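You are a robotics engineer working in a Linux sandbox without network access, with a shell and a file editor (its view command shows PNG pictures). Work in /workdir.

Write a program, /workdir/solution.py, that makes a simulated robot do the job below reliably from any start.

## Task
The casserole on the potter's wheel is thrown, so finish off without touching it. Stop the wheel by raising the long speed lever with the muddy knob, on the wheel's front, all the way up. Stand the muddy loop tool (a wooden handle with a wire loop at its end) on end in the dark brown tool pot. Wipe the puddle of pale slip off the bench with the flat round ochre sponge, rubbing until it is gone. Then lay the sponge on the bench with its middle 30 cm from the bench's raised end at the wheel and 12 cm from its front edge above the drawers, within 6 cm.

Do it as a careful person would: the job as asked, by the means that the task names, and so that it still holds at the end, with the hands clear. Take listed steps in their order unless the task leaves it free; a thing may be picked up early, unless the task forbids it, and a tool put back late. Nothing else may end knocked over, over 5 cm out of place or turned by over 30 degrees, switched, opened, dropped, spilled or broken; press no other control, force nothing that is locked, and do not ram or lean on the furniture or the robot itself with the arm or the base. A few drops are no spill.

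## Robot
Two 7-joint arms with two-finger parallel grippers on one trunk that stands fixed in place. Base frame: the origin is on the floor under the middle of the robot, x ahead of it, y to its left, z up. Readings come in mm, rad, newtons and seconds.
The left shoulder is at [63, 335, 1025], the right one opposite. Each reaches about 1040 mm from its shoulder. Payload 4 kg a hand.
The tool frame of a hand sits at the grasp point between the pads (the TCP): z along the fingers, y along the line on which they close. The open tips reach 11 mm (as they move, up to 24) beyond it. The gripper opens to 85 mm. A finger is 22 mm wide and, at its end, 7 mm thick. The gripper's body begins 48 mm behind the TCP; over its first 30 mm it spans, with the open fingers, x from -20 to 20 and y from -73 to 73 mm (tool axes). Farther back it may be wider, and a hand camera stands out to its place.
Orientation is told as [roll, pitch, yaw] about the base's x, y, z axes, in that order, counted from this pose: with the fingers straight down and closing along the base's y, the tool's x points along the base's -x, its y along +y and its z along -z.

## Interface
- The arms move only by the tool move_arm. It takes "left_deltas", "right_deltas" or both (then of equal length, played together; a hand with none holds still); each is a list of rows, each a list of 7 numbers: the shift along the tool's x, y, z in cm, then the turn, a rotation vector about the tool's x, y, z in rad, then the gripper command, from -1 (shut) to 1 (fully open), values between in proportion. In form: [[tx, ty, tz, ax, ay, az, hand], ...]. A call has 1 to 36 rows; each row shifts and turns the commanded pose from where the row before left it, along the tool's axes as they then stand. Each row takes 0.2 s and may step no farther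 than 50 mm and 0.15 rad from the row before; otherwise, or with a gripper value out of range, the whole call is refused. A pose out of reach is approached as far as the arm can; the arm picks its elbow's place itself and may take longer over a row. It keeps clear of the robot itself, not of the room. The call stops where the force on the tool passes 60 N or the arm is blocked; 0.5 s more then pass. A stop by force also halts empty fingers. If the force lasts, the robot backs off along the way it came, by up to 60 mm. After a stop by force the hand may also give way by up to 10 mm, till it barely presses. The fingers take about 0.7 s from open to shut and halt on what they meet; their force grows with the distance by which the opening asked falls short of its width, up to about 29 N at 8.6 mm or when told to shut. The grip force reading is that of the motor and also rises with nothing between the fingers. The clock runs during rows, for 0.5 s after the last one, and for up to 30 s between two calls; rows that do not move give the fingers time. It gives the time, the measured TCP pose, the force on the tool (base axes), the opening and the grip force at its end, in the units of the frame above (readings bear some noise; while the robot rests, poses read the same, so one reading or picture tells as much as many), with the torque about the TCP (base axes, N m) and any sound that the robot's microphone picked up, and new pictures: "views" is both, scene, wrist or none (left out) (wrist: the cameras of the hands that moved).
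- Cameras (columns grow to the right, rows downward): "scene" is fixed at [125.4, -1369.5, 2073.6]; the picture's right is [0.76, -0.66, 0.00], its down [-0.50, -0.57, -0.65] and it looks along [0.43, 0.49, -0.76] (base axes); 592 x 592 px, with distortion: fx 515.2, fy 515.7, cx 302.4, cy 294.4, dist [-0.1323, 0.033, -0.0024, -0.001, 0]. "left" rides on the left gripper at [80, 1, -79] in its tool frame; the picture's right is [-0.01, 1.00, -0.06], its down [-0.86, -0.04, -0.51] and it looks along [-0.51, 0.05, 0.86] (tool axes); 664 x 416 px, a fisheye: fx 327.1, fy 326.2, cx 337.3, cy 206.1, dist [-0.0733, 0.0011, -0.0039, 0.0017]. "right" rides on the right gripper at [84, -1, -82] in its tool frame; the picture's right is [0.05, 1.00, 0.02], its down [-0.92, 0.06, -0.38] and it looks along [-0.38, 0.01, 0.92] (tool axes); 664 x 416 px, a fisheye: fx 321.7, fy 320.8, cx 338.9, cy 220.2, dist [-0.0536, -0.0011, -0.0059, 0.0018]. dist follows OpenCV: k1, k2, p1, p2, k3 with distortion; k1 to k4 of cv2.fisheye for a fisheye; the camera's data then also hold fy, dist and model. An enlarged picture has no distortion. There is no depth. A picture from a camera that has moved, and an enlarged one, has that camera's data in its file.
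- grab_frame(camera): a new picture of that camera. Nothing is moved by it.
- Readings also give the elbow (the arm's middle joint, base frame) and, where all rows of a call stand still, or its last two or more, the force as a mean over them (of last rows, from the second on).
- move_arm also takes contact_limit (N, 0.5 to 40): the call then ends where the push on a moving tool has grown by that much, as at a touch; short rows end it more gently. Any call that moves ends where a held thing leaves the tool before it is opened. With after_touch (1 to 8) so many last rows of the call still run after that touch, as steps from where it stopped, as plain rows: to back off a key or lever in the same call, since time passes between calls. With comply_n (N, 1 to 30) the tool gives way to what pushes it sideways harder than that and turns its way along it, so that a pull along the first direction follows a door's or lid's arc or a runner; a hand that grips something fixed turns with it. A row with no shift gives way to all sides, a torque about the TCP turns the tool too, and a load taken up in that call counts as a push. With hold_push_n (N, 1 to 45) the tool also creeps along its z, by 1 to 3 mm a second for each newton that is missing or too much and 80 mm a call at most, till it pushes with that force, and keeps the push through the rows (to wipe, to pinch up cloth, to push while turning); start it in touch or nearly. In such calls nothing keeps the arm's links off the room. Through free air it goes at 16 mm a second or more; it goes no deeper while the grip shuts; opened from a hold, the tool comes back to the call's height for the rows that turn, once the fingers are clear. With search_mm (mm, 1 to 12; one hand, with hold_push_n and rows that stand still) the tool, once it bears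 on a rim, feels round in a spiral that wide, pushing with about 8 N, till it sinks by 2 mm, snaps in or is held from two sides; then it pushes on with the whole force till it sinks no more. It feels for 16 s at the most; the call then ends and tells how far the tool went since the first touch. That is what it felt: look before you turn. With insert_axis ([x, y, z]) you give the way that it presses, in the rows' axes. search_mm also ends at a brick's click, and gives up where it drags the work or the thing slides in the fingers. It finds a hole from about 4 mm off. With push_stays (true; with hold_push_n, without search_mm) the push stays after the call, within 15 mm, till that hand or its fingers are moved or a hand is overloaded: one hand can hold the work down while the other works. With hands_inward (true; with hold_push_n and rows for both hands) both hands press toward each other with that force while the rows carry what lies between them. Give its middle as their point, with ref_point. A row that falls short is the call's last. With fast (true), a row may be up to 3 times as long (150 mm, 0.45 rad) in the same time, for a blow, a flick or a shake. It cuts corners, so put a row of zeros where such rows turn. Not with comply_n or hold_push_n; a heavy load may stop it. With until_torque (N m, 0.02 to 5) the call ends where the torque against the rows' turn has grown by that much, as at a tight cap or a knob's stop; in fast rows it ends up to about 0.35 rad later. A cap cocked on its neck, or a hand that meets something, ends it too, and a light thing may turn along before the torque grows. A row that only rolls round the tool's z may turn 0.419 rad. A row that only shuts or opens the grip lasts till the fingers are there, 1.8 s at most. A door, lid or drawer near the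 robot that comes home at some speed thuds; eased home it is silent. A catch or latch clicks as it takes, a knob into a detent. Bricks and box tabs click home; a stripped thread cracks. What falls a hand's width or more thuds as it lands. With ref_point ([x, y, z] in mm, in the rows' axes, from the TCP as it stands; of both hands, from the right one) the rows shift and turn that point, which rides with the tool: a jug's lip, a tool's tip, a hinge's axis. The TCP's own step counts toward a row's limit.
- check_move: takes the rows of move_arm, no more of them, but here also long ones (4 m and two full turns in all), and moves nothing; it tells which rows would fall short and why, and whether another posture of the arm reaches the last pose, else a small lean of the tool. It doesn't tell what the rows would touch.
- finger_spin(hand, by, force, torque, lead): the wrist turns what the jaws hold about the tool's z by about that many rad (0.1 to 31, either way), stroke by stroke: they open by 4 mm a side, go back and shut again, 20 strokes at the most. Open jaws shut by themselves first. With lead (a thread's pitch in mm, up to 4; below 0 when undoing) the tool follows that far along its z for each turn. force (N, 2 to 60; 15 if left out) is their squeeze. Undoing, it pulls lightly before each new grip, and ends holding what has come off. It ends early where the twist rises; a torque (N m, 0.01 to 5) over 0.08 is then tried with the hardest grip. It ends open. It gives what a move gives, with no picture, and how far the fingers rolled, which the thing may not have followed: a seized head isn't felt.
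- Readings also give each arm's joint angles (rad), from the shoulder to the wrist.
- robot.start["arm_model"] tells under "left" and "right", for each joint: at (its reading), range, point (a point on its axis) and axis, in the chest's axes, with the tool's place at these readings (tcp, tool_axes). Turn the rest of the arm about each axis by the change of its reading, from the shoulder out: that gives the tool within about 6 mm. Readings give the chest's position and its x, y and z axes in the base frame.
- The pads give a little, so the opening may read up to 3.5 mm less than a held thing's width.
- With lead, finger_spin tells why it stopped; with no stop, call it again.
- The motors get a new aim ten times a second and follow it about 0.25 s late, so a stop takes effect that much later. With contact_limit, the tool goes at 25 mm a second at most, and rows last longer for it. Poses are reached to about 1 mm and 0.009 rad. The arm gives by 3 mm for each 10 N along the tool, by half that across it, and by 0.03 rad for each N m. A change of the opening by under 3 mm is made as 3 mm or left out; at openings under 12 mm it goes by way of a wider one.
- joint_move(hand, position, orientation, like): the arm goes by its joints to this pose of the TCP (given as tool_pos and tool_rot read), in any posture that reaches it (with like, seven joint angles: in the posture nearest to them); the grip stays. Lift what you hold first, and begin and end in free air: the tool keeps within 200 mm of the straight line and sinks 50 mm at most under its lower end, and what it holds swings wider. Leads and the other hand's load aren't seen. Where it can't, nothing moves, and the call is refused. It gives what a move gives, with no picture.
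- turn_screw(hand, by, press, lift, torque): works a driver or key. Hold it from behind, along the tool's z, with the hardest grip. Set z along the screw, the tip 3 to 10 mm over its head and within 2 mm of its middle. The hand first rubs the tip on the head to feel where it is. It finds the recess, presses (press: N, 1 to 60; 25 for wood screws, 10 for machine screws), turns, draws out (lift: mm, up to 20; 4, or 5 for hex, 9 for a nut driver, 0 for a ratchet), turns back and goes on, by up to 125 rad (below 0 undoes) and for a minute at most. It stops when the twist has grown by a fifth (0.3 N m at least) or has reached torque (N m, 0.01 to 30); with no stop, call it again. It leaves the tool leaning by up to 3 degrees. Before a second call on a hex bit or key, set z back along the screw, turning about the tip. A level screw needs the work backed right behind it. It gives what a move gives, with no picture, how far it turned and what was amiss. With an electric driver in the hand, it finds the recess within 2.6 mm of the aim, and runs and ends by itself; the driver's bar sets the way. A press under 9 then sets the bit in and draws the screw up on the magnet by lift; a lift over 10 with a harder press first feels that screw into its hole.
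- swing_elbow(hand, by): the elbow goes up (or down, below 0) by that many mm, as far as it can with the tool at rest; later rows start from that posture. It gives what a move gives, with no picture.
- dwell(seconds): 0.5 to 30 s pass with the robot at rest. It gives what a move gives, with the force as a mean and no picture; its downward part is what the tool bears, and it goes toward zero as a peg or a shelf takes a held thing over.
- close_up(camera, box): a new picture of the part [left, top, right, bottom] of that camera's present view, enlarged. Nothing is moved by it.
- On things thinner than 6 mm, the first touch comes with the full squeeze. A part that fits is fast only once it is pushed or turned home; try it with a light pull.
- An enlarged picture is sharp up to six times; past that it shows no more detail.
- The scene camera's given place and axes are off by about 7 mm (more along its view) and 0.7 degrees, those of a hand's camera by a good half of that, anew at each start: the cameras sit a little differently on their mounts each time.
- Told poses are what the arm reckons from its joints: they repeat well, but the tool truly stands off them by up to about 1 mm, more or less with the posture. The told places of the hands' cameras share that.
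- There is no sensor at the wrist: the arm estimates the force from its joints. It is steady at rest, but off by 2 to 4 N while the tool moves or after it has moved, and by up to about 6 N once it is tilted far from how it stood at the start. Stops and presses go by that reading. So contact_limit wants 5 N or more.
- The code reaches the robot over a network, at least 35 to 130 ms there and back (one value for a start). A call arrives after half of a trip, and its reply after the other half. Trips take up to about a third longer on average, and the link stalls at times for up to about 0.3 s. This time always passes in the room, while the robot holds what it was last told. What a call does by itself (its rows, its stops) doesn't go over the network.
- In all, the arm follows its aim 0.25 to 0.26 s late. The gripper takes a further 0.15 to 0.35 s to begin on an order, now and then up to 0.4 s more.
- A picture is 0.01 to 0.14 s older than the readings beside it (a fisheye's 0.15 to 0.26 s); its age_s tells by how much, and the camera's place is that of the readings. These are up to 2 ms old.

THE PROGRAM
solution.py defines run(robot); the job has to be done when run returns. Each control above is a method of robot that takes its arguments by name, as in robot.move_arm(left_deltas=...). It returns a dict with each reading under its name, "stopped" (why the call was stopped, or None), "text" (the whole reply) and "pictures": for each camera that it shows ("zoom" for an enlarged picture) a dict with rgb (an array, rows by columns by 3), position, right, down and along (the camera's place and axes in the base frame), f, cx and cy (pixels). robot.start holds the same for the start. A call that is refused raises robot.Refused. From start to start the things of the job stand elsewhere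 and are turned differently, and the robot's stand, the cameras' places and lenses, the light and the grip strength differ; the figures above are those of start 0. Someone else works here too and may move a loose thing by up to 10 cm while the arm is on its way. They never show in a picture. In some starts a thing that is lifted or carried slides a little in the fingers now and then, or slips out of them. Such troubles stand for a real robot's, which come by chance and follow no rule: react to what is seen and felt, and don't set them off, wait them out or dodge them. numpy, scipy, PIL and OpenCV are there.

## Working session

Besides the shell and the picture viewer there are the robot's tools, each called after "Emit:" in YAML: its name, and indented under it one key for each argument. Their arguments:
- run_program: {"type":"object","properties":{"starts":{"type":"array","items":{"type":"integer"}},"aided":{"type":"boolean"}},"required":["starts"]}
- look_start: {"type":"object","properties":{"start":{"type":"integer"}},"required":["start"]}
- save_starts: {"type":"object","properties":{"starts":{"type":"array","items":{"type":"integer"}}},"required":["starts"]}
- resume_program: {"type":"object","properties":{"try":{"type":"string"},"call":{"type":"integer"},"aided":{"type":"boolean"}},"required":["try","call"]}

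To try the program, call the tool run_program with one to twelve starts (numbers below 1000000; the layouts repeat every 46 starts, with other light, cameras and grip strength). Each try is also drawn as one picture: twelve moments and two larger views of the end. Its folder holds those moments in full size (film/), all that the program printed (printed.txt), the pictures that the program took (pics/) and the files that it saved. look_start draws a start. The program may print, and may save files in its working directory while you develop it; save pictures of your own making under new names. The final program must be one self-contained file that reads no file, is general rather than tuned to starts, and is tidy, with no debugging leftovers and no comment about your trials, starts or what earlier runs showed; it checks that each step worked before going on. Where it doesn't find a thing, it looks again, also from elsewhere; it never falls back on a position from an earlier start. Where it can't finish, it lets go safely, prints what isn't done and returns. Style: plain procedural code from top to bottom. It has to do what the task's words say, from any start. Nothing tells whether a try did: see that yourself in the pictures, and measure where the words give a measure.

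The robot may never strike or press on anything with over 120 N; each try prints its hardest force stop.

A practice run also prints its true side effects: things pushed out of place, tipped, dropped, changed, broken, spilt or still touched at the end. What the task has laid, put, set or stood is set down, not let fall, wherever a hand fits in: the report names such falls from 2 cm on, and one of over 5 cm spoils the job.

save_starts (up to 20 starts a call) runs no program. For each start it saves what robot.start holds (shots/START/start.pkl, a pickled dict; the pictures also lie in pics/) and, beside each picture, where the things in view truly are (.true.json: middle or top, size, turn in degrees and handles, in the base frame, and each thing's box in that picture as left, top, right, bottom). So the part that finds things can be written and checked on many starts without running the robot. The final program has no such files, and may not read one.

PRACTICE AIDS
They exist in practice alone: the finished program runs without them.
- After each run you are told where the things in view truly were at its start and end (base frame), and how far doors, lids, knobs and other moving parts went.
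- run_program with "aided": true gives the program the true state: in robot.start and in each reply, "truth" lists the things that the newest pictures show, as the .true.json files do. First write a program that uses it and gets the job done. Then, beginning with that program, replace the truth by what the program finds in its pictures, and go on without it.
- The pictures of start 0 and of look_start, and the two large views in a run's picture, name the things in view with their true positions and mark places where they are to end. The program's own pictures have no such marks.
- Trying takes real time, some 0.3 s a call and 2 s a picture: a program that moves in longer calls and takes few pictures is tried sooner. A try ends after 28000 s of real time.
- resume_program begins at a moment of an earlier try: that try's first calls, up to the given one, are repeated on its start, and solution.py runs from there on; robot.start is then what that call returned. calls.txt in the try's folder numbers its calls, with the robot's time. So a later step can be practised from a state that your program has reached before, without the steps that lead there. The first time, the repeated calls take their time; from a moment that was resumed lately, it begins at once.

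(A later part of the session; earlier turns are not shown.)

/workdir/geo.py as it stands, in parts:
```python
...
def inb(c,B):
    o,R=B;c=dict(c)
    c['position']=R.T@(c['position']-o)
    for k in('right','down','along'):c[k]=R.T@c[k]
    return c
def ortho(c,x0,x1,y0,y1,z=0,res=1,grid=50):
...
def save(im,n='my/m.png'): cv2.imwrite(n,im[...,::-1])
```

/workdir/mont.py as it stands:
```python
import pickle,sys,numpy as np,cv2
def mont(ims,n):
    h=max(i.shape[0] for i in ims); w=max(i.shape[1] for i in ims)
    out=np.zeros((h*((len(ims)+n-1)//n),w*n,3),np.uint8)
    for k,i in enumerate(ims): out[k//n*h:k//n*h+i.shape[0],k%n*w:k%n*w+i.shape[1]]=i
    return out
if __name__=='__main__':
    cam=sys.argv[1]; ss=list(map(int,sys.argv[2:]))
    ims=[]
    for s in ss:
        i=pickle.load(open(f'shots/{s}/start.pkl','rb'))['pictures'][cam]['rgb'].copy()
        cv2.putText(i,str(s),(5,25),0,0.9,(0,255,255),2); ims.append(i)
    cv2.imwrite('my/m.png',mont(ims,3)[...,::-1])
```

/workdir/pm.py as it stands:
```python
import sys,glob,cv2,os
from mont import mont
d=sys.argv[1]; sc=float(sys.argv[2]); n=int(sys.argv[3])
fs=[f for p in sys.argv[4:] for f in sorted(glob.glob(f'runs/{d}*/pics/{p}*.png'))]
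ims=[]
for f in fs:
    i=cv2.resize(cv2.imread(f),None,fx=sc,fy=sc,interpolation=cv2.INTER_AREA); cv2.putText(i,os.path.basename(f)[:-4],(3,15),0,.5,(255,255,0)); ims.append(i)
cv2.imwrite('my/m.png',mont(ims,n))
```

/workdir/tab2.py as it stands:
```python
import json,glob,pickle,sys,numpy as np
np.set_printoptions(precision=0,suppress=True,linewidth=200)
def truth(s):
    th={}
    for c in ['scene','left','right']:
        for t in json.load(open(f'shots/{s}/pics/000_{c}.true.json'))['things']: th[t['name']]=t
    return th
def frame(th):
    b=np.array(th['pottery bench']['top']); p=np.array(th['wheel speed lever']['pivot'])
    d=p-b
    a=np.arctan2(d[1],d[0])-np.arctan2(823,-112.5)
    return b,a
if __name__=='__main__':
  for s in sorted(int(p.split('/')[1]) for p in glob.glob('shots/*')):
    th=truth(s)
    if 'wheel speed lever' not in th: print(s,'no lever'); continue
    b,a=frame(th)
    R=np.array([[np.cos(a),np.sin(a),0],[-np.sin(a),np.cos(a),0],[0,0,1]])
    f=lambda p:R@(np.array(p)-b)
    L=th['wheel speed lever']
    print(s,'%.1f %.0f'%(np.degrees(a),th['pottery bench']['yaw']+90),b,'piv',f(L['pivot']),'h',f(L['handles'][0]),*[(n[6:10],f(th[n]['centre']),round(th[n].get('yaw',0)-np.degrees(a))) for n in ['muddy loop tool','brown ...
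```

```bash
cd /workdir && for s in 1 17; do echo == $s; cut -c1-260 runs/008_start$s/out.txt; done
```

```text
== 1
lever left 35.0 -50.0
[-1.7, 3.3, -6.9]
   #11 t=24.7 move_arm stopped in row 13 (left hand): the force on the tool changed by as much as was asked; the commanded pose now lies on the row's line, as far along as the tool got
stopped in row 13 (left hand): the force on the tool changed by as much as was asked; the commanded pose now lies on the row's line, as far along as the tool got [-2.3, 6.3, -3.3]
lever now 0.0
   #22 t=46.0 move_arm stopped in row 13 (right hand): the force on the tool changed by as much as was asked; the commanded pose now lies on the row's line, as far along as the tool got
touch stopped in row 13 (right hand): the force on the tool changed by as much as was asked; the commanded pose now lies on the row's line, as far along as the tool got 0.08445799661730291 0.2999999999999998 (np.float64(1.5707963267948966), np.float64(0.0))
tool left [24.  0.]
tool at [  45.8 -274.7] 0.26435647176490396
tool at [  45.8 -274.7] 0.26435647176490396
tool width 15.2 [0.0, -0.6, 0.7] 1.598741773779139
None
  held centre [65.6  0.1  0.1] 1 [867.0, 884.0] 15.2
pot 119.99999999999999 7.0 0 None
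  held centre [66.  -0.   0.3] 84 [884.0, 1016.0] 15.2
None [-0.4, 1.5, -0.1]
  held centre [65.7  0.5  0.7] 84 [833.0, 966.0] 15.2
None [1.1, 1.9, 0.1]
  held centre [65.4 -0.   0.3] 84 [773.0, 906.0] 15.2
None [0.9, -0.2, -0.3]
  held centre [65.3  0.3  0.1] 84 [713.0, 846.0] 15.2
{'name': 'muddy loop tool', 'centre': [447.0, -476.0, 775.0], 'size': [132.0, 23.0, 16.0], 'yaw': 130.0, 'tilt': 76, 'foot_top_z': [708.0, 842.0]} {'name': 'brown tool pot', 'centre': [436.0, -464.0, 763.0], 'size': [96.0, 96.0, 115.0], 'yaw': 16.0, 'tilt': 0,
sponge right 119.99999999999999 0.0
None
None
  sponge [328. -81.   9.] in hand [ 0.7 -4.6 24.3] z [np.float64(4.0), np.float64(3.0), np.float64(3.0), np.float64(4.0)] 23.0 37.2 5.0 [-3.1, -1.6, 22.6] tips 10.4
7.7 [-3.0, -2.6, 17.2]
   #56 t=118.9 move_arm stopped in row 3 (right hand): the held thing left the tool; the commanded pose is now the measured one
stopped in row 3 (right hand): the held thing left the tool; the commanded pose is now the measured one
  sponge [328. -81.  11.] in hand [ 0.9  0.3 57.6] z [np.float64(4.0), np.float64(4.0), np.float64(4.0), np.float64(4.0)] 25.0 51.3 0.0 [1.0, 0.7, -1.9] tips 48.0
wipe 110.0 0.0
None [-1.2, -0.5, 6.2]
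None
  sponge [341. -80.  11.] in hand [ 86.2 200.4   8.8] z [np.float64(4.0), np.float64(4.0), np.float64(4.0), np.float64(4.0)] 25.0 51.3 0.1 [-0.3, -1.7, 1.2] tips 0.1
None
  sponge [341. -80.  11.] in hand [188.7 -56.7 189.7] z [np.float64(4.0), np.float64(4.0), np.float64(4.0), np.float64(4.0)] 25.0 51.3 0.0 [0.5, -1.5, -2.0] tips 157.6
lay (np.float64(0.17453292519943295), (0, 0))
None
  sponge [341. -80.  11.] in hand [ 256.  -178.4    6.1] z [np.float64(4.0), np.float64(4.0), np.float64(4.0), np.float64(4.0)] 25.0 85.1 0.1 [-1.0, -0.5, 0.3] tips 5.6
  sponge [341. -80.  11.] in hand [ 256.3 -178.7   31.2] z [np.float64(4.0), np.float64(4.0), np.float64(4.0), np.float64(4.0)] 25.0 85.1 0.1 [-1.2, -1.0, -1.2] tips 30.7
  sponge [341. -80.  11.] in hand [ 255.5 -178.8  170.7] z [np.float64(4.0), np.float64(4.0), np.float64(4.0), np.float64(4.0)] 25.0 85.1 0.2 [-2.1, -0.8, -0.1] tips 169.4
cpu 7.4
== 17
lever right 45.0 10.0
[-3.0, 3.6, -6.6]
   #11 t=38.4 move_arm stopped in row 14 (right hand): the force on the tool changed by as much as was asked; the commanded pose now lies on the row's line, as far along as the tool got
stopped in row 14 (right hand): the force on the tool changed by as much as was asked; the commanded pose now lies on the row's line, as far along as the tool got [-2.8, 0.3, -3.0]
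lever now 0.0
   #21 t=54.4 move_arm stopped in row 11 (right hand): the force on the tool changed by as much as was asked; the commanded pose now lies on the row's line, as far along as the tool got
touch stopped in row 11 (right hand): the force on the tool changed by as much as was asked; the commanded pose now lies on the row's line, as far along as the tool got 0.7016197336829038 -1.4 (np.float64(0.5235987755982988), np.float64(0.0))
tool right [-8.  0.]
tool at [   3.9 -317.5] -0.5118306231547395
tool at [  24.2 -260.6] -0.6689102558342291
tool width 0.0 [1.1, -1.2, -0.4] 1.5057423341583522
None
  held centre [  42.3   28.1 -163.6] 1 [705.0, 723.0] 0.0
pot -105.0 7.0 10 None
  held centre [ 290.2 -155.5 -102.3] 1 [705.0, 723.0] 0.0
None [-2.4, -3.9, -4.4]
  held centre [ 240.2 -154.   -94.4] 1 [705.0, 723.0] 0.0
None [-1.4, -1.4, -5.8]
  held centre [ 182.9 -154.1  -86.8] 1 [705.0, 723.0] 0.0
None [-1.5, -2.0, -5.4]
  held centre [ 132.5 -153.8  -80.7] 1 [705.0, 723.0] 0.0
{'name': 'muddy loop tool', 'centre': [369.0, -523.0, 714.0], 'size': [132.0, 23.0, 16.0], 'yaw': -112.0, 'tilt': 1, 'foot_top_z': [705.0, 723.0]} {'name': 'brown tool pot', 'centre': [385.0, -694.0, 764.0], 'size': [96.0, 96.0, 115.0], 'yaw': 48.0, 'tilt': 0,
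sponge right 90.0 0.0
None
None
  sponge [328. -81.  14.] in hand [0.7 0.4 4.9] z [np.float64(11.0), np.float64(12.0), np.float64(10.0), np.float64(9.0)] 30.0 85.2 0.6 [0.0, 0.0, 0.7] tips 8.0
5.7 [3.0, -1.0, 2.3]
None
  sponge [328. -81.  68.] in hand [ 0.5  0.7 11.4] z [np.float64(64.0), np.float64(64.0), np.float64(74.0), np.float64(74.0)] 86.0 53.2 4.7 [1.1, -0.5, -0.7] tips 58.9
wipe 110.0 0.0
None [1.0, 1.1, 2.5]
None
  sponge [ 182. -226.   16.] in hand [1.1 0.8 7.7] z [np.float64(9.0), np.float64(14.0), np.float64(21.0), np.float64(19.0)] 35.0 53.2 5.4 [1.4, 2.4, 2.9] tips 3.4
None
  sponge [ 176. -221.  169.] in hand [ 0.8 -0.1 10.4] z [np.float64(168.0), np.float64(178.0), np.float64(171.0), np.float64(160.0)] 188.0 53.2 5.6 [1.6, -2.0, -0.8] tips 158.3
lay (np.float64(0.3490658503988659), (0, 0))
None
  sponge [ 120. -299.   14.] in hand [ 0.9 -0.8  2.5] z [np.float64(11.0), np.float64(13.0), np.float64(11.0), np.float64(10.0)] 31.0 85.2 0.1 [1.7, 1.4, -0.2] tips 5.3
  sponge [ 120. -299.   38.] in hand [ 0.7 -0.8  3.9] z [np.float64(35.0), np.float64(38.0), np.float64(35.0), np.float64(33.0)] 54.0 85.2 0.0 [1.0, 1.0, 0.2] tips 30.7
  sponge [ 120. -300.  176.] in hand [0.5 0.  3.9] z [np.float64(173.0), np.float64(176.0), np.float64(173.0), np.float64(170.0)] 191.0 85.2 0.1 [0.9, -1.3, -0.3] tips 168.7
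cpu 6.4
```

```bash
cd /workdir && for s in 18 9 3; do echo == $s; cut -c1-230 runs/008_start$s/out.txt | grep -v "^{"; done; nproc
```

```text
== 18
lever left 25.0 0.0
[-1.2, 3.9, -2.2]
   #11 t=25.6 move_arm stopped in row 15 (left hand): the force on the tool changed by as much as was asked; the commanded pose now lies on the row's line, as far along as the tool got
stopped in row 15 (left hand): the force on the tool changed by as much as was asked; the commanded pose now lies on the row's line, as far along as the tool got [-0.2, 0.8, -0.1]
lever now -0.0
   #22 t=48.8 move_arm stopped in row 11 (right hand): the force on the tool changed by as much as was asked; the commanded pose now lies on the row's line, as far along as the tool got
touch stopped in row 11 (right hand): the force on the tool changed by as much as was asked; the commanded pose now lies on the row's line, as far along as the tool got 2.3714095013176397 0.7999999999999999 (np.float64(0.261799387
tool right [24.  0.]
tool at [  89.2 -254.9] -1.5434474920892194
tool at [ 119.6 -209.6] -1.5434474920892194
   #28 t=57.2 move_arm right hand out of reach, approached as far as the arm can: row 7 (row 7: joint 4 at its end (1 is at the shoulder); short by 7.0 mm and 0.0 rad)
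tool width 0.0 [-0.7, 0.1, 1.6] 3.214784953703006
   #30 t=61.0 move_arm right hand out of reach, approached as far as the arm can: row 3 (row 3: joint 4 at its end (1 is at the shoulder); short by 12.0 mm and 0.0 rad)
None
  held centre [ 33.7  15.  -58.2] 134 [707.0, 735.0] 0.0
pot 165.0 14.0 0 None
  held centre [ 322.6 -122.    63.6] 134 [707.0, 735.0] 0.0
None [-1.5, -0.3, 2.7]
  held centre [ 274.1 -120.5   72.6] 134 [707.0, 735.0] 0.0
None [-1.1, -0.8, 1.7]
  held centre [ 215.8 -120.9   89.1] 134 [707.0, 735.0] 0.0
None [-0.6, -1.0, 1.8]
  held centre [ 157.2 -121.2  103.8] 134 [707.0, 735.0] 0.0
sponge right 20.0 54.0
None
None
  sponge [328. -82.  14.] in hand [-4.1  1.1  7.6] z [np.float64(12.0), np.float64(11.0), np.float64(10.0), np.float64(12.0)] 30.0 85.1 0.6 [2.8, -0.3, 1.8] tips 7.8
4.9 [1.0, -0.2, -0.4]
None
  sponge [332. -81.  74.] in hand [ 4.2  0.3 15.9] z [np.float64(67.0), np.float64(77.0), np.float64(77.0), np.float64(74.0)] 92.0 54.0 4.4 [0.9, 0.6, -1.3] tips 60.6
wipe 10.0 0.0
None [1.4, -0.4, 2.2]
None
  sponge [ 189. -226.   18.] in hand [ 4.5  0.8 14.9] z [np.float64(13.0), np.float64(24.0), np.float64(19.0), np.float64(18.0)] 37.0 52.9 3.4 [-0.2, 4.5, 5.6] tips 3.6
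None
  sponge [ 132. -172.  148.] in hand [ 3.7  0.9 18.2] z [np.float64(133.0), np.float64(138.0), np.float64(159.0), np.float64(162.0)] 184.0 53.3 4.8 [0.3, -0.8, -0.4] tips 142.9
lay (np.float64(0.0), (0, 0))
None
  sponge [ 123. -300.   14.] in hand [-1.5  0.3  7.5] z [np.float64(12.0), np.float64(8.0), np.float64(11.0), np.float64(14.0)] 30.0 85.1 0.1 [0.3, -1.4, 0.9] tips 5.6
  sponge [ 127. -300.   36.] in hand [-1.6  0.3 11.6] z [np.float64(20.0), np.float64(44.0), np.float64(46.0), np.float64(30.0)] 64.0 85.1 0.0 [0.5, -0.5, -0.4] tips 30.1
  sponge [ 100. -293.   12.] in hand [-146.6   -6.9   84.3] z [np.float64(5.0), np.float64(5.0), np.float64(5.0), np.float64(5.0)] 25.0 85.1 0.0 [-0.2, -0.6, -0.4] tips 166.1
cpu 6.0
== 9
lever left 25.0 20.0
[-1.3, 5.3, -2.5]
   #11 t=28.7 move_arm stopped in row 13 (left hand): the force on the tool changed by as much as was asked; the commanded pose now lies on the row's line, as far along as the tool got
stopped in row 13 (left hand): the force on the tool changed by as much as was asked; the commanded pose now lies on the row's line, as far along as the tool got [-1.5, 2.4, 0.4]
lever now 0.0
   #21 t=43.2 move_arm stopped in row 11 (left hand): the force on the tool changed by as much as was asked; the commanded pose now lies on the row's line, as far along as the tool got
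touch stopped in row 11 (left hand): the force on the tool changed by as much as was asked; the commanded pose now lies on the row's line, as far along as the tool got 0.8082688587944737 1.3000000000000003 (np.float64(0.5235987755
tool right [-8.  0.]
tool at [ 179.5 -320.3] -2.596835962968768
tool at [ 179.5 -320.3] -2.596835962968768
tool width 15.2 [-0.7, 0.2, 0.8] 1.8945391111500847
None
  held centre [65.2  0.4 -0. ] 1 [877.0, 894.0] 15.2
pot -180.0 7.0 10 None
  held centre [65.5 -0.2 -0. ] 84 [894.0, 1027.0] 15.2
None [-3.0, 1.8, 1.8]
  held centre [65.3 -0.4  0.7] 84 [845.0, 977.0] 15.2
None [-2.4, 2.9, 0.6]
  held centre [65.2  0.6  0. ] 84 [784.0, 916.0] 15.2
None [-1.6, 2.9, 0.8]
  held centre [64.8 -0.4  0.2] 84 [734.0, 867.0] 15.2
sponge left -20.0 24.0
None
None
  sponge [329. -82.  10.] in hand [-12.3   0.   24.3] z [np.float64(9.0), np.float64(9.0), np.float64(7.0), np.float64(8.0)] 27.0 36.9 2.7 [-2.1, 3.2, 19.3] tips 13.1
4.8 [-0.4, 1.3, 16.3]
None
  sponge [328. -81.  12.] in hand [-21.9  -1.3  47.2] z [np.float64(5.0), np.float64(5.0), np.float64(5.0), np.float64(5.0)] 25.0 52.4 0.0 [-0.2, 1.1, 1.5] tips 42.0
wipe -29.999999999999996 0.0
None [-2.6, 0.6, 6.0]
None
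  sponge [351. -90.  12.] in hand [  69.5 -203.1   43.4] z [np.float64(5.0), np.float64(5.0), np.float64(5.0), np.float64(5.0)] 25.0 52.4 0.7 [-0.5, 1.6, 2.2] tips 2.5
None
  sponge [351. -90.  12.] in hand [180.6 -79.9 188.7] z [np.float64(5.0), np.float64(5.0), np.float64(5.0), np.float64(5.0)] 25.0 52.4 0.0 [0.9, -0.4, 1.0] tips 159.3
lay (np.float64(-0.6981317007977318), (0, 0))
None
  sponge [351. -90.  12.] in hand [  37.6 -309.1   22.2] z [np.float64(5.0), np.float64(5.0), np.float64(5.0), np.float64(5.0)] 25.0 85.2 0.0 [-0.7, 1.3, 2.5] tips 4.6
  sponge [351. -90.  12.] in hand [  27.  -308.9   45.7] z [np.float64(5.0), np.float64(5.0), np.float64(5.0), np.float64(5.0)] 25.0 85.2 0.0 [0.1, 0.8, -0.6] tips 30.3
  sponge [351. -90.  12.] in hand [ -26.4 -309.7  170.4] z [np.float64(5.0), np.float64(5.0), np.float64(5.0), np.float64(5.0)] 25.0 85.2 0.1 [-0.1, 1.3, 0.5] tips 166.1
cpu 6.4
== 3
lever left 45.0 10.0
[-1.4, 2.1, -3.6]
   #11 t=26.4 move_arm stopped in row 15 (left hand): the force on the tool changed by as much as was asked; the commanded pose now lies on the row's line, as far along as the tool got
stopped in row 15 (left hand): the force on the tool changed by as much as was asked; the commanded pose now lies on the row's line, as far along as the tool got [-1.3, -1.3, -0.8]
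lever now 0.0
   #22 t=46.5 move_arm stopped in row 10 (right hand): the force on the tool changed by as much as was asked; the commanded pose now lies on the row's line, as far along as the tool got
touch stopped in row 10 (right hand): the force on the tool changed by as much as was asked; the commanded pose now lies on the row's line, as far along as the tool got 0.16984355125120842 1.4 (np.float64(1.3089969389957472), np.f
tool right [24.  6.]
tool at [  59.7 -345. ] 1.065708955673071
tool at [  59.7 -345. ] 1.065708955673071
tool width 15.6 [-0.5, -0.9, 2.4] 2.6406992478803346
None
  held centre [64.7 -0.6 -0.6] 2 [869.0, 888.0] 15.2
pot 90.0 7.0 0 None
  held centre [64.2  0.1  0.3] 84 [887.0, 1020.0] 15.2
None [-0.1, 0.1, 1.3]
  held centre [64.6 -0.1 -0.2] 83 [838.0, 971.0] 15.2
None [0.2, 0.3, -0.5]
  held centre [64.5 -0.3 -0.3] 84 [779.0, 911.0] 15.2
None [-0.8, 0.2, 0.6]
  held centre [64.6  0.4  0.1] 84 [718.0, 851.0] 15.2
sponge right -70.0 0.0
None
None
  sponge [329. -81.  15.] in hand [ 0.2 -1.6  4.6] z [np.float64(13.0), np.float64(11.0), np.float64(12.0), np.float64(12.0)] 32.0 85.1 0.6 [-0.3, -0.2, 3.6] tips 8.5
5.4 [-0.6, -0.1, 1.0]
None
  sponge [328. -80.  71.] in hand [-0.1 -0.9  9.2] z [np.float64(70.0), np.float64(67.0), np.float64(76.0), np.float64(74.0)] 90.0 51.7 4.6 [0.4, -0.7, 0.8] tips 59.6
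wipe -90.0 0.0
None [-1.0, -1.0, 3.3]
None
  sponge [ 184. -227.   17.] in hand [-0.5 -0.4  6.2] z [np.float64(22.0), np.float64(15.0), np.float64(21.0), np.float64(17.0)] 36.0 51.1 4.4 [0.7, 0.7, 1.5] tips 2.5
None
  sponge [ 164. -134.  172.] in hand [-0.4 -0.9  8.5] z [np.float64(174.0), np.float64(163.0), np.float64(172.0), np.float64(178.0)] 193.0 51.7 5.0 [-0.7, -1.2, 1.7] tips 159.3
lay (np.float64(-1.3962634015954636), (0, 0))
None
  sponge [ 119. -300.   11.] in hand [-0.1  0.7  5.2] z [np.float64(4.0), np.float64(4.0), np.float64(4.0), np.float64(4.0)] 25.0 84.7 0.8 [-1.2, 0.9, 1.8] tips 5.0
  sponge [ 120. -300.   35.] in hand [ 0.  -0.2  6.5] z [np.float64(28.0), np.float64(29.0), np.float64(28.0), np.float64(27.0)] 49.0 84.7 0.2 [-1.3, -1.3, -0.7] tips 30.3
  sponge [ 120. -300.  174.] in hand [-0.3 -0.3  6.3] z [np.float64(167.0), np.float64(168.0), np.float64(167.0), np.float64(166.0)] 187.0 84.7 0.1 [-0.7, -0.9, 0.7] tips 169.1
cpu 7.9
2
```

```bash
cd /workdir && ls runs/008_start3/pics | grep png | tr '\n' ' '; python pm.py 008_start3/ 0.75 3 06 07 08 09 2>&1 | tail -1; python - <<'P'
from tab2 import truth
for s in range(0,34,3):
    t=truth(s).get('muddy round sponge'); print(s,t)
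P
```

```text
000_left.png 000_right.png 000_scene.png 004_left.png 005_right.png 008_left.png 010_left.png 017_left.png 019_left.png 023_right.png 024_zoom.png 032_right.png 034_right.png 039_right.png 041_right.png 044_right.png 046_right.png 048_right.png 055_right.png 057_right.png 060_right.png 062_right.png 064_right.png 068_right.png 074_right.png 078_right.png 083_right.png 085_right.png 087_right.png ValueError: max() iterable argument is empty
0 {'name': 'muddy round sponge', 'centre': [816.0, -180.0, 725.0], 'corners': [[853.0, -159.0, 718.0], [794.0, -143.0, 718.0], [779.0, -202.0, 718.0], [837.0, -217.0, 718.0]], 'top_z': 738.0, 'box': [387, 340, 433, 376]}
3 {'name': 'muddy round sponge', 'centre': [682.0, -156.0, 721.0], 'corners': [[721.0, -140.0, 715.0], [666.0, -117.0, 715.0], [642.0, -173.0, 715.0], [698.0, -196.0, 715.0]], 'top_z': 735.0, 'box': [364, 256, 411, 298]}
6 {'name': 'muddy round sponge', 'centre': [608.0, -32.0, 734.0], 'corners': [[644.0, -8.0, 727.0], [584.0, 4.0, 727.0], [572.0, -55.0, 727.0], [632.0, -67.0, 727.0]], 'top_z': 747.0, 'box': [359, 230, 418, 283]}
9 {'name': 'muddy round sponge', 'centre': [863.0, 177.0, 728.0], 'corners': [[898.0, 202.0, 721.0], [838.0, 213.0, 721.0], [828.0, 153.0, 721.0], [888.0, 142.0, 721.0]], 'top_z': 741.0, 'box': [411, 350, 453, 380]}
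12 {'name': 'muddy round sponge', 'centre': [755.0, 5.0, 718.0], 'corners': [[794.0, 23.0, 711.0], [737.0, 44.0, 711.0], [716.0, -13.0, 711.0], [773.0, -34.0, 711.0]], 'top_z': 732.0, 'box': [401, 249, 458, 301]}
15 {'name': 'muddy round sponge', 'centre': [646.0, -116.0, 720.0], 'corners': [[683.0, -95.0, 713.0], [624.0, -79.0, 713.0], [608.0, -138.0, 713.0], [667.0, -153.0, 713.0]], 'top_z': 733.0, 'box': [379, 259, 426, 302]}
18 {'name': 'muddy round sponge', 'centre': [960.0, -28.0, 725.0], 'corners': [[996.0, -4.0, 718.0], [936.0, 8.0, 718.0], [924.0, -51.0, 718.0], [984.0, -63.0, 718.0]], 'top_z': 738.0, 'box': [377, 339, 415, 366]}
21 {'name': 'muddy round sponge', 'centre': [699.0, -124.0, 729.0], 'corners': [[735.0, -101.0, 722.0], [676.0, -87.0, 722.0], [662.0, -146.0, 722.0], [721.0, -160.0, 722.0]], 'top_z': 743.0, 'box': [381, 218, 429, 261]}
24 {'name': 'muddy round sponge', 'centre': [705.0, -140.0, 720.0], 'corners': [[745.0, -124.0, 713.0], [689.0, -100.0, 713.0], [666.0, -156.0, 713.0], [721.0, -180.0, 713.0]], 'top_z': 733.0, 'box': [417, 285, 470, 330]}
27 {'name': 'muddy round sponge', 'centre': [926.0, -44.0, 725.0], 'corners': [[966.0, -28.0, 718.0], [910.0, -4.0, 718.0], [887.0, -60.0, 718.0], [943.0, -83.0, 718.0]], 'top_z': 739.0, 'box': [337, 354, 380, 383]}
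30 {'name': 'muddy round sponge', 'centre': [805.0, -139.0, 719.0], 'corners': [[844.0, -121.0, 712.0], [787.0, -100.0, 712.0], [767.0, -157.0, 712.0], [824.0, -178.0, 712.0]], 'top_z': 732.0, 'box': [353, 315, 403, 355]}
33 {'name': 'muddy round sponge', 'centre': [757.0, 0.0, 723.0], 'corners': [[796.0, 18.0, 716.0], [739.0, 39.0, 716.0], [718.0, -17.0, 716.0], [775.0, -39.0, 716.0]], 'top_z': 737.0, 'box': [390, 279, 440, 321]}
```

```bash
cd /workdir && cat > pm.py <<'P'
import sys,glob,cv2,os
from mont import mont
d=sys.argv[1]; sc=float(sys.argv[2]); n=int(sys.argv[3])
fs=[f for p in sys.argv[4:] for f in sorted(glob.glob(f'runs/{d}/pics/{p}*.png'))]
ims=[]
for f in fs:
    i=cv2.resize(cv2.imread(f),None,fx=sc,fy=sc,interpolation=cv2.INTER_AREA); cv2.putText(i,f.split('/')[1][9:]+' '+os.path.basename(f)[:-4],(3,15),0,.5,(255,255,0)); ims.append(i)
cv2.imwrite('my/m.png',mont(ims,n))
P
python pm.py 008_start3 0.75 3 057 06 07 08
```

```text
(no output)
```

View /workdir/my/m.png

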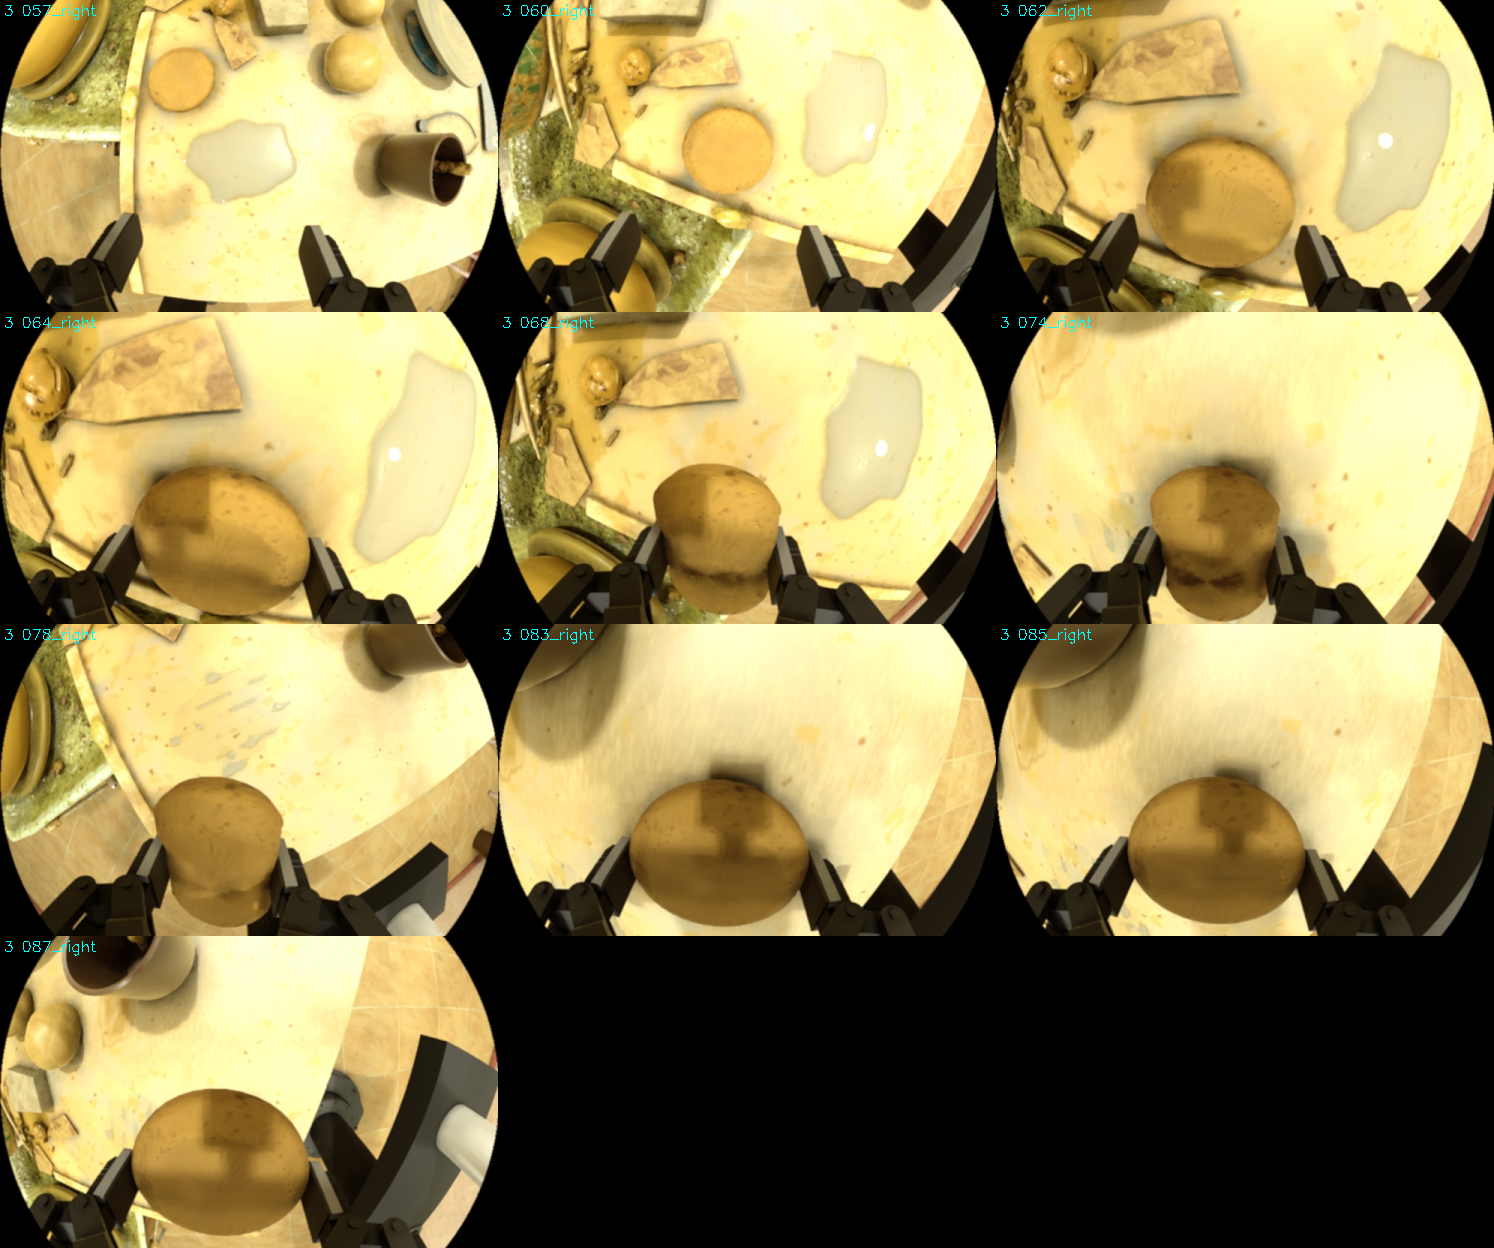

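```bash
cd /workdir && cat > lg.py <<'P'
import pickle,cv2,glob,numpy as np
def load(run):
    L=pickle.load(open(glob.glob(f'/workdir/runs/{run}')[0]+'/log.pkl','rb'))
    for e in L:
        for c,p in e['reply']['pictures'].items():
            p['rgb']=cv2.imdecode(p['rgb'],1)
    return L
P
python - <<'P'
from lg import *
from geo import *
ims=[]
for s in (3,5,17,18,24,30):
    L=load(f'008_start{s}')
    E=[e for e in L if 'look_at' in e['stack'] and 'wipe' in e['stack'] and e['reply']['pictures']]
    for e in E:
        c=list(e['reply']['pictures'].values())[0]; B=e['bench']
        ims.append(ortho(inb(c,(B[:3,3],B[:3,:3])),130,390,-290,-20,0,0.75,0))
save(mont(ims,4))
P
for s in 5 24 30; do echo == $s; cut -c1-230 runs/008_start$s/out.txt | grep -v "^{" | sed 's/np.float64//g' | sed -n '/^sponge/,$p'; done
```

```text
== 5
sponge right -10.0 29.999999999999996
None
None
  sponge [328. -81.  12.] in hand [-3.7 -0.7  9.9] z [(12.0), (11.0), (6.0), (6.0)] 26.0 85.2 0.3 [1.0, 1.0, 2.5] tips 8.7
5.5 [-0.6, 2.5, 0.2]
None
  sponge [329. -82.  50.] in hand [-8.4 -0.1 28.8] z [(43.0), (45.0), (49.0), (48.0)] 67.0 52.8 3.7 [-0.4, 1.5, 0.5] tips 57.2
wipe -20.0 0.0
None [-0.9, 0.9, 6.7]
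None
  sponge [ 192. -218.   11.] in hand [ 1.1 -3.7 18.5] z [(9.0), (6.0), (12.0), (11.0)] 27.0 54.4 7.9 [-5.6, 7.1, 8.3] tips 4.4
None
  sponge [ 147. -170.  143.] in hand [-9.3 -1.4 35.5] z [(132.0), (139.0), (175.0), (132.0)] 182.0 52.8 3.8 [-0.2, -0.2, 0.5] tips 158.1
lay ((-0.6981317007977318), (0, 0))
None
  sponge [ 127. -306.   11.] in hand [ 5.1 -0.6 12.4] z [(4.0), (12.0), (4.0), (4.0)] 25.0 85.2 0.3 [-0.6, 1.2, 1.2] tips 5.3
  sponge [ 127. -306.   11.] in hand [-8.3 -0.1 34.7] z [(4.0), (4.0), (4.0), (4.0)] 25.0 85.2 0.1 [0.2, 0.8, -0.3] tips 31.3
  sponge [ 127. -306.   11.] in hand [-76.9  -1.4 151. ] z [(4.0), (4.0), (4.0), (4.0)] 25.0 84.8 0.0 [1.3, 1.3, -0.6] tips 166.2
cpu 6.6
== 24
sponge right 80.0 0.0
None
None
  sponge [328. -82.  11.] in hand [0.2 1.2 8.2] z [(12.0), (12.0), (12.0), (11.0)] 25.0 85.1 0.5 [1.7, -0.9, 1.4] tips 8.2
5.4 [1.8, -0.2, -0.2]
None
  sponge [327. -82.  65.] in hand [ 0.2  0.1 14. ] z [(67.0), (65.0), (67.0), (62.0)] 82.0 52.5 5.1 [1.1, 0.0, -2.6] tips 58.6
wipe 80.0 0.0
None [1.5, 0.1, 1.9]
None
  sponge [ 183. -226.   15.] in hand [ 1.5 -0.   8.2] z [(20.0), (15.0), (17.0), (17.0)] 35.0 52.5 5.3 [2.1, 2.3, 0.0] tips 2.8
None
  sponge [ 167. -205.  150.] in hand [ 2.   0.6 30.2] z [(155.0), (157.0), (143.0), (146.0)] 170.0 52.2 3.0 [0.7, 0.7, -1.6] tips 158.6
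lay ((0.3490658503988659), (0, 0))
None
  sponge [ 131. -296.   11.] in hand [11.2  0.1  5. ] z [(4.0), (12.0), (4.0), (12.0)] 25.0 85.1 0.5 [1.4, 0.6, -0.8] tips 5.0
  sponge [ 119. -297.   11.] in hand [-0.8 -2.3 30.1] z [(4.0), (4.0), (4.0), (4.0)] 24.0 85.1 0.1 [2.2, -0.3, -2.5] tips 30.1
  sponge [ 119. -297.   11.] in hand [ -0.3  -3.5 169.4] z [(4.0), (4.0), (4.0), (4.0)] 24.0 85.1 0.1 [0.0, 1.8, -1.0] tips 169.3
cpu 8.1
== 30
sponge right 20.0 18.0
None
None
  sponge [329. -83.  15.] in hand [-0.1  0.8  5.5] z [(12.0), (12.0), (11.0), (12.0)] 31.0 85.1 0.6 [-0.8, 0.0, -0.6] tips 7.1
5.7 [-0.9, 0.2, -1.6]
None
  sponge [328. -83.  72.] in hand [1.9 0.3 8.8] z [(67.0), (79.0), (76.0), (69.0)] 91.0 52.8 4.5 [-1.2, 0.7, -0.4] tips 57.9
wipe -20.0 0.0
None [-2.4, 1.4, 0.5]
None
  sponge [ 185. -228.   20.] in hand [2.8 0.6 5.2] z [(26.0), (22.0), (17.0), (16.0)] 39.0 52.4 4.1 [-0.8, 3.1, 1.8] tips 2.2
None
  sponge [ 157. -171.  172.] in hand [2.7 0.3 8.7] z [(160.0), (172.0), (183.0), (175.0)] 194.0 52.8 5.1 [-0.5, 0.6, -1.4] tips 159.3
lay ((-0.3490658503988659), (0, 0))
None
  sponge [ 121. -301.   13.] in hand [0.7 0.3 5. ] z [(8.0), (8.0), (12.0), (12.0)] 28.0 85.1 0.0 [-0.8, -0.1, 0.2] tips 4.4
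  sponge [ 122. -301.   33.] in hand [-0.1  0.3 10.4] z [(24.0), (46.0), (46.0), (23.0)] 65.0 85.1 0.5 [-0.8, -1.1, -0.4] tips 29.8
  sponge [  94. -296.   14.] in hand [-73.7   3.5 149.8] z [(21.0), (21.0), (21.0), (21.0)] 25.0 84.7 0.0 [-0.5, 0.5, -0.3] tips 165.9
cpu 7.2
```

View /workdir/my/m.png

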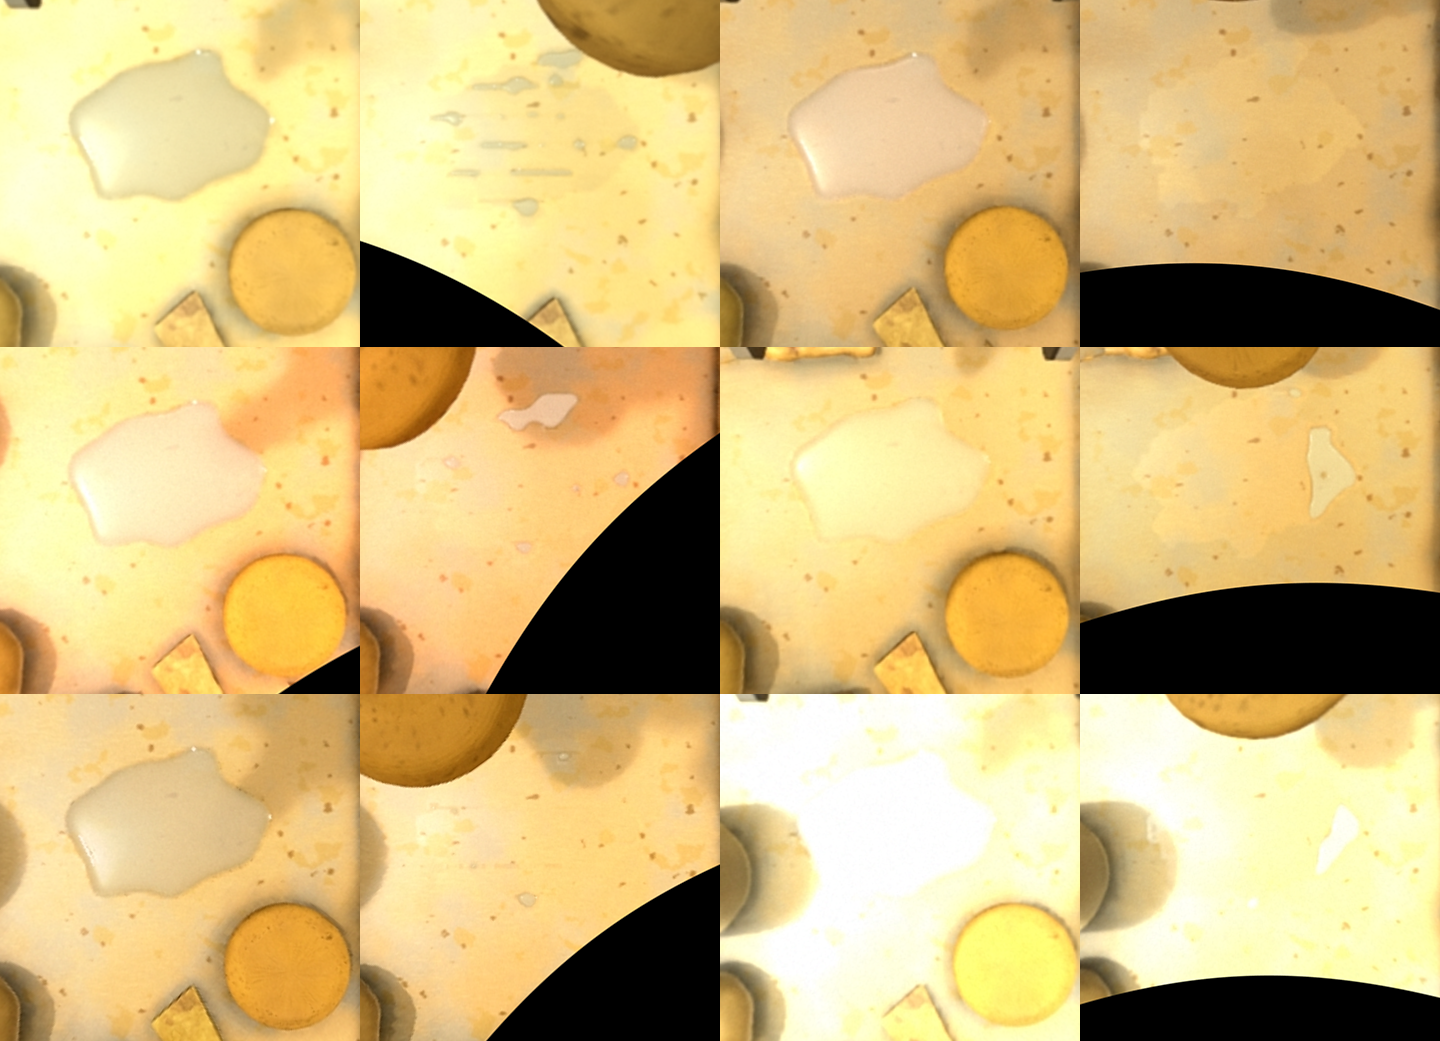

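```bash
cd /workdir && python pm.py 008_start30 0.45 5 0
```

```text
(no output)
```

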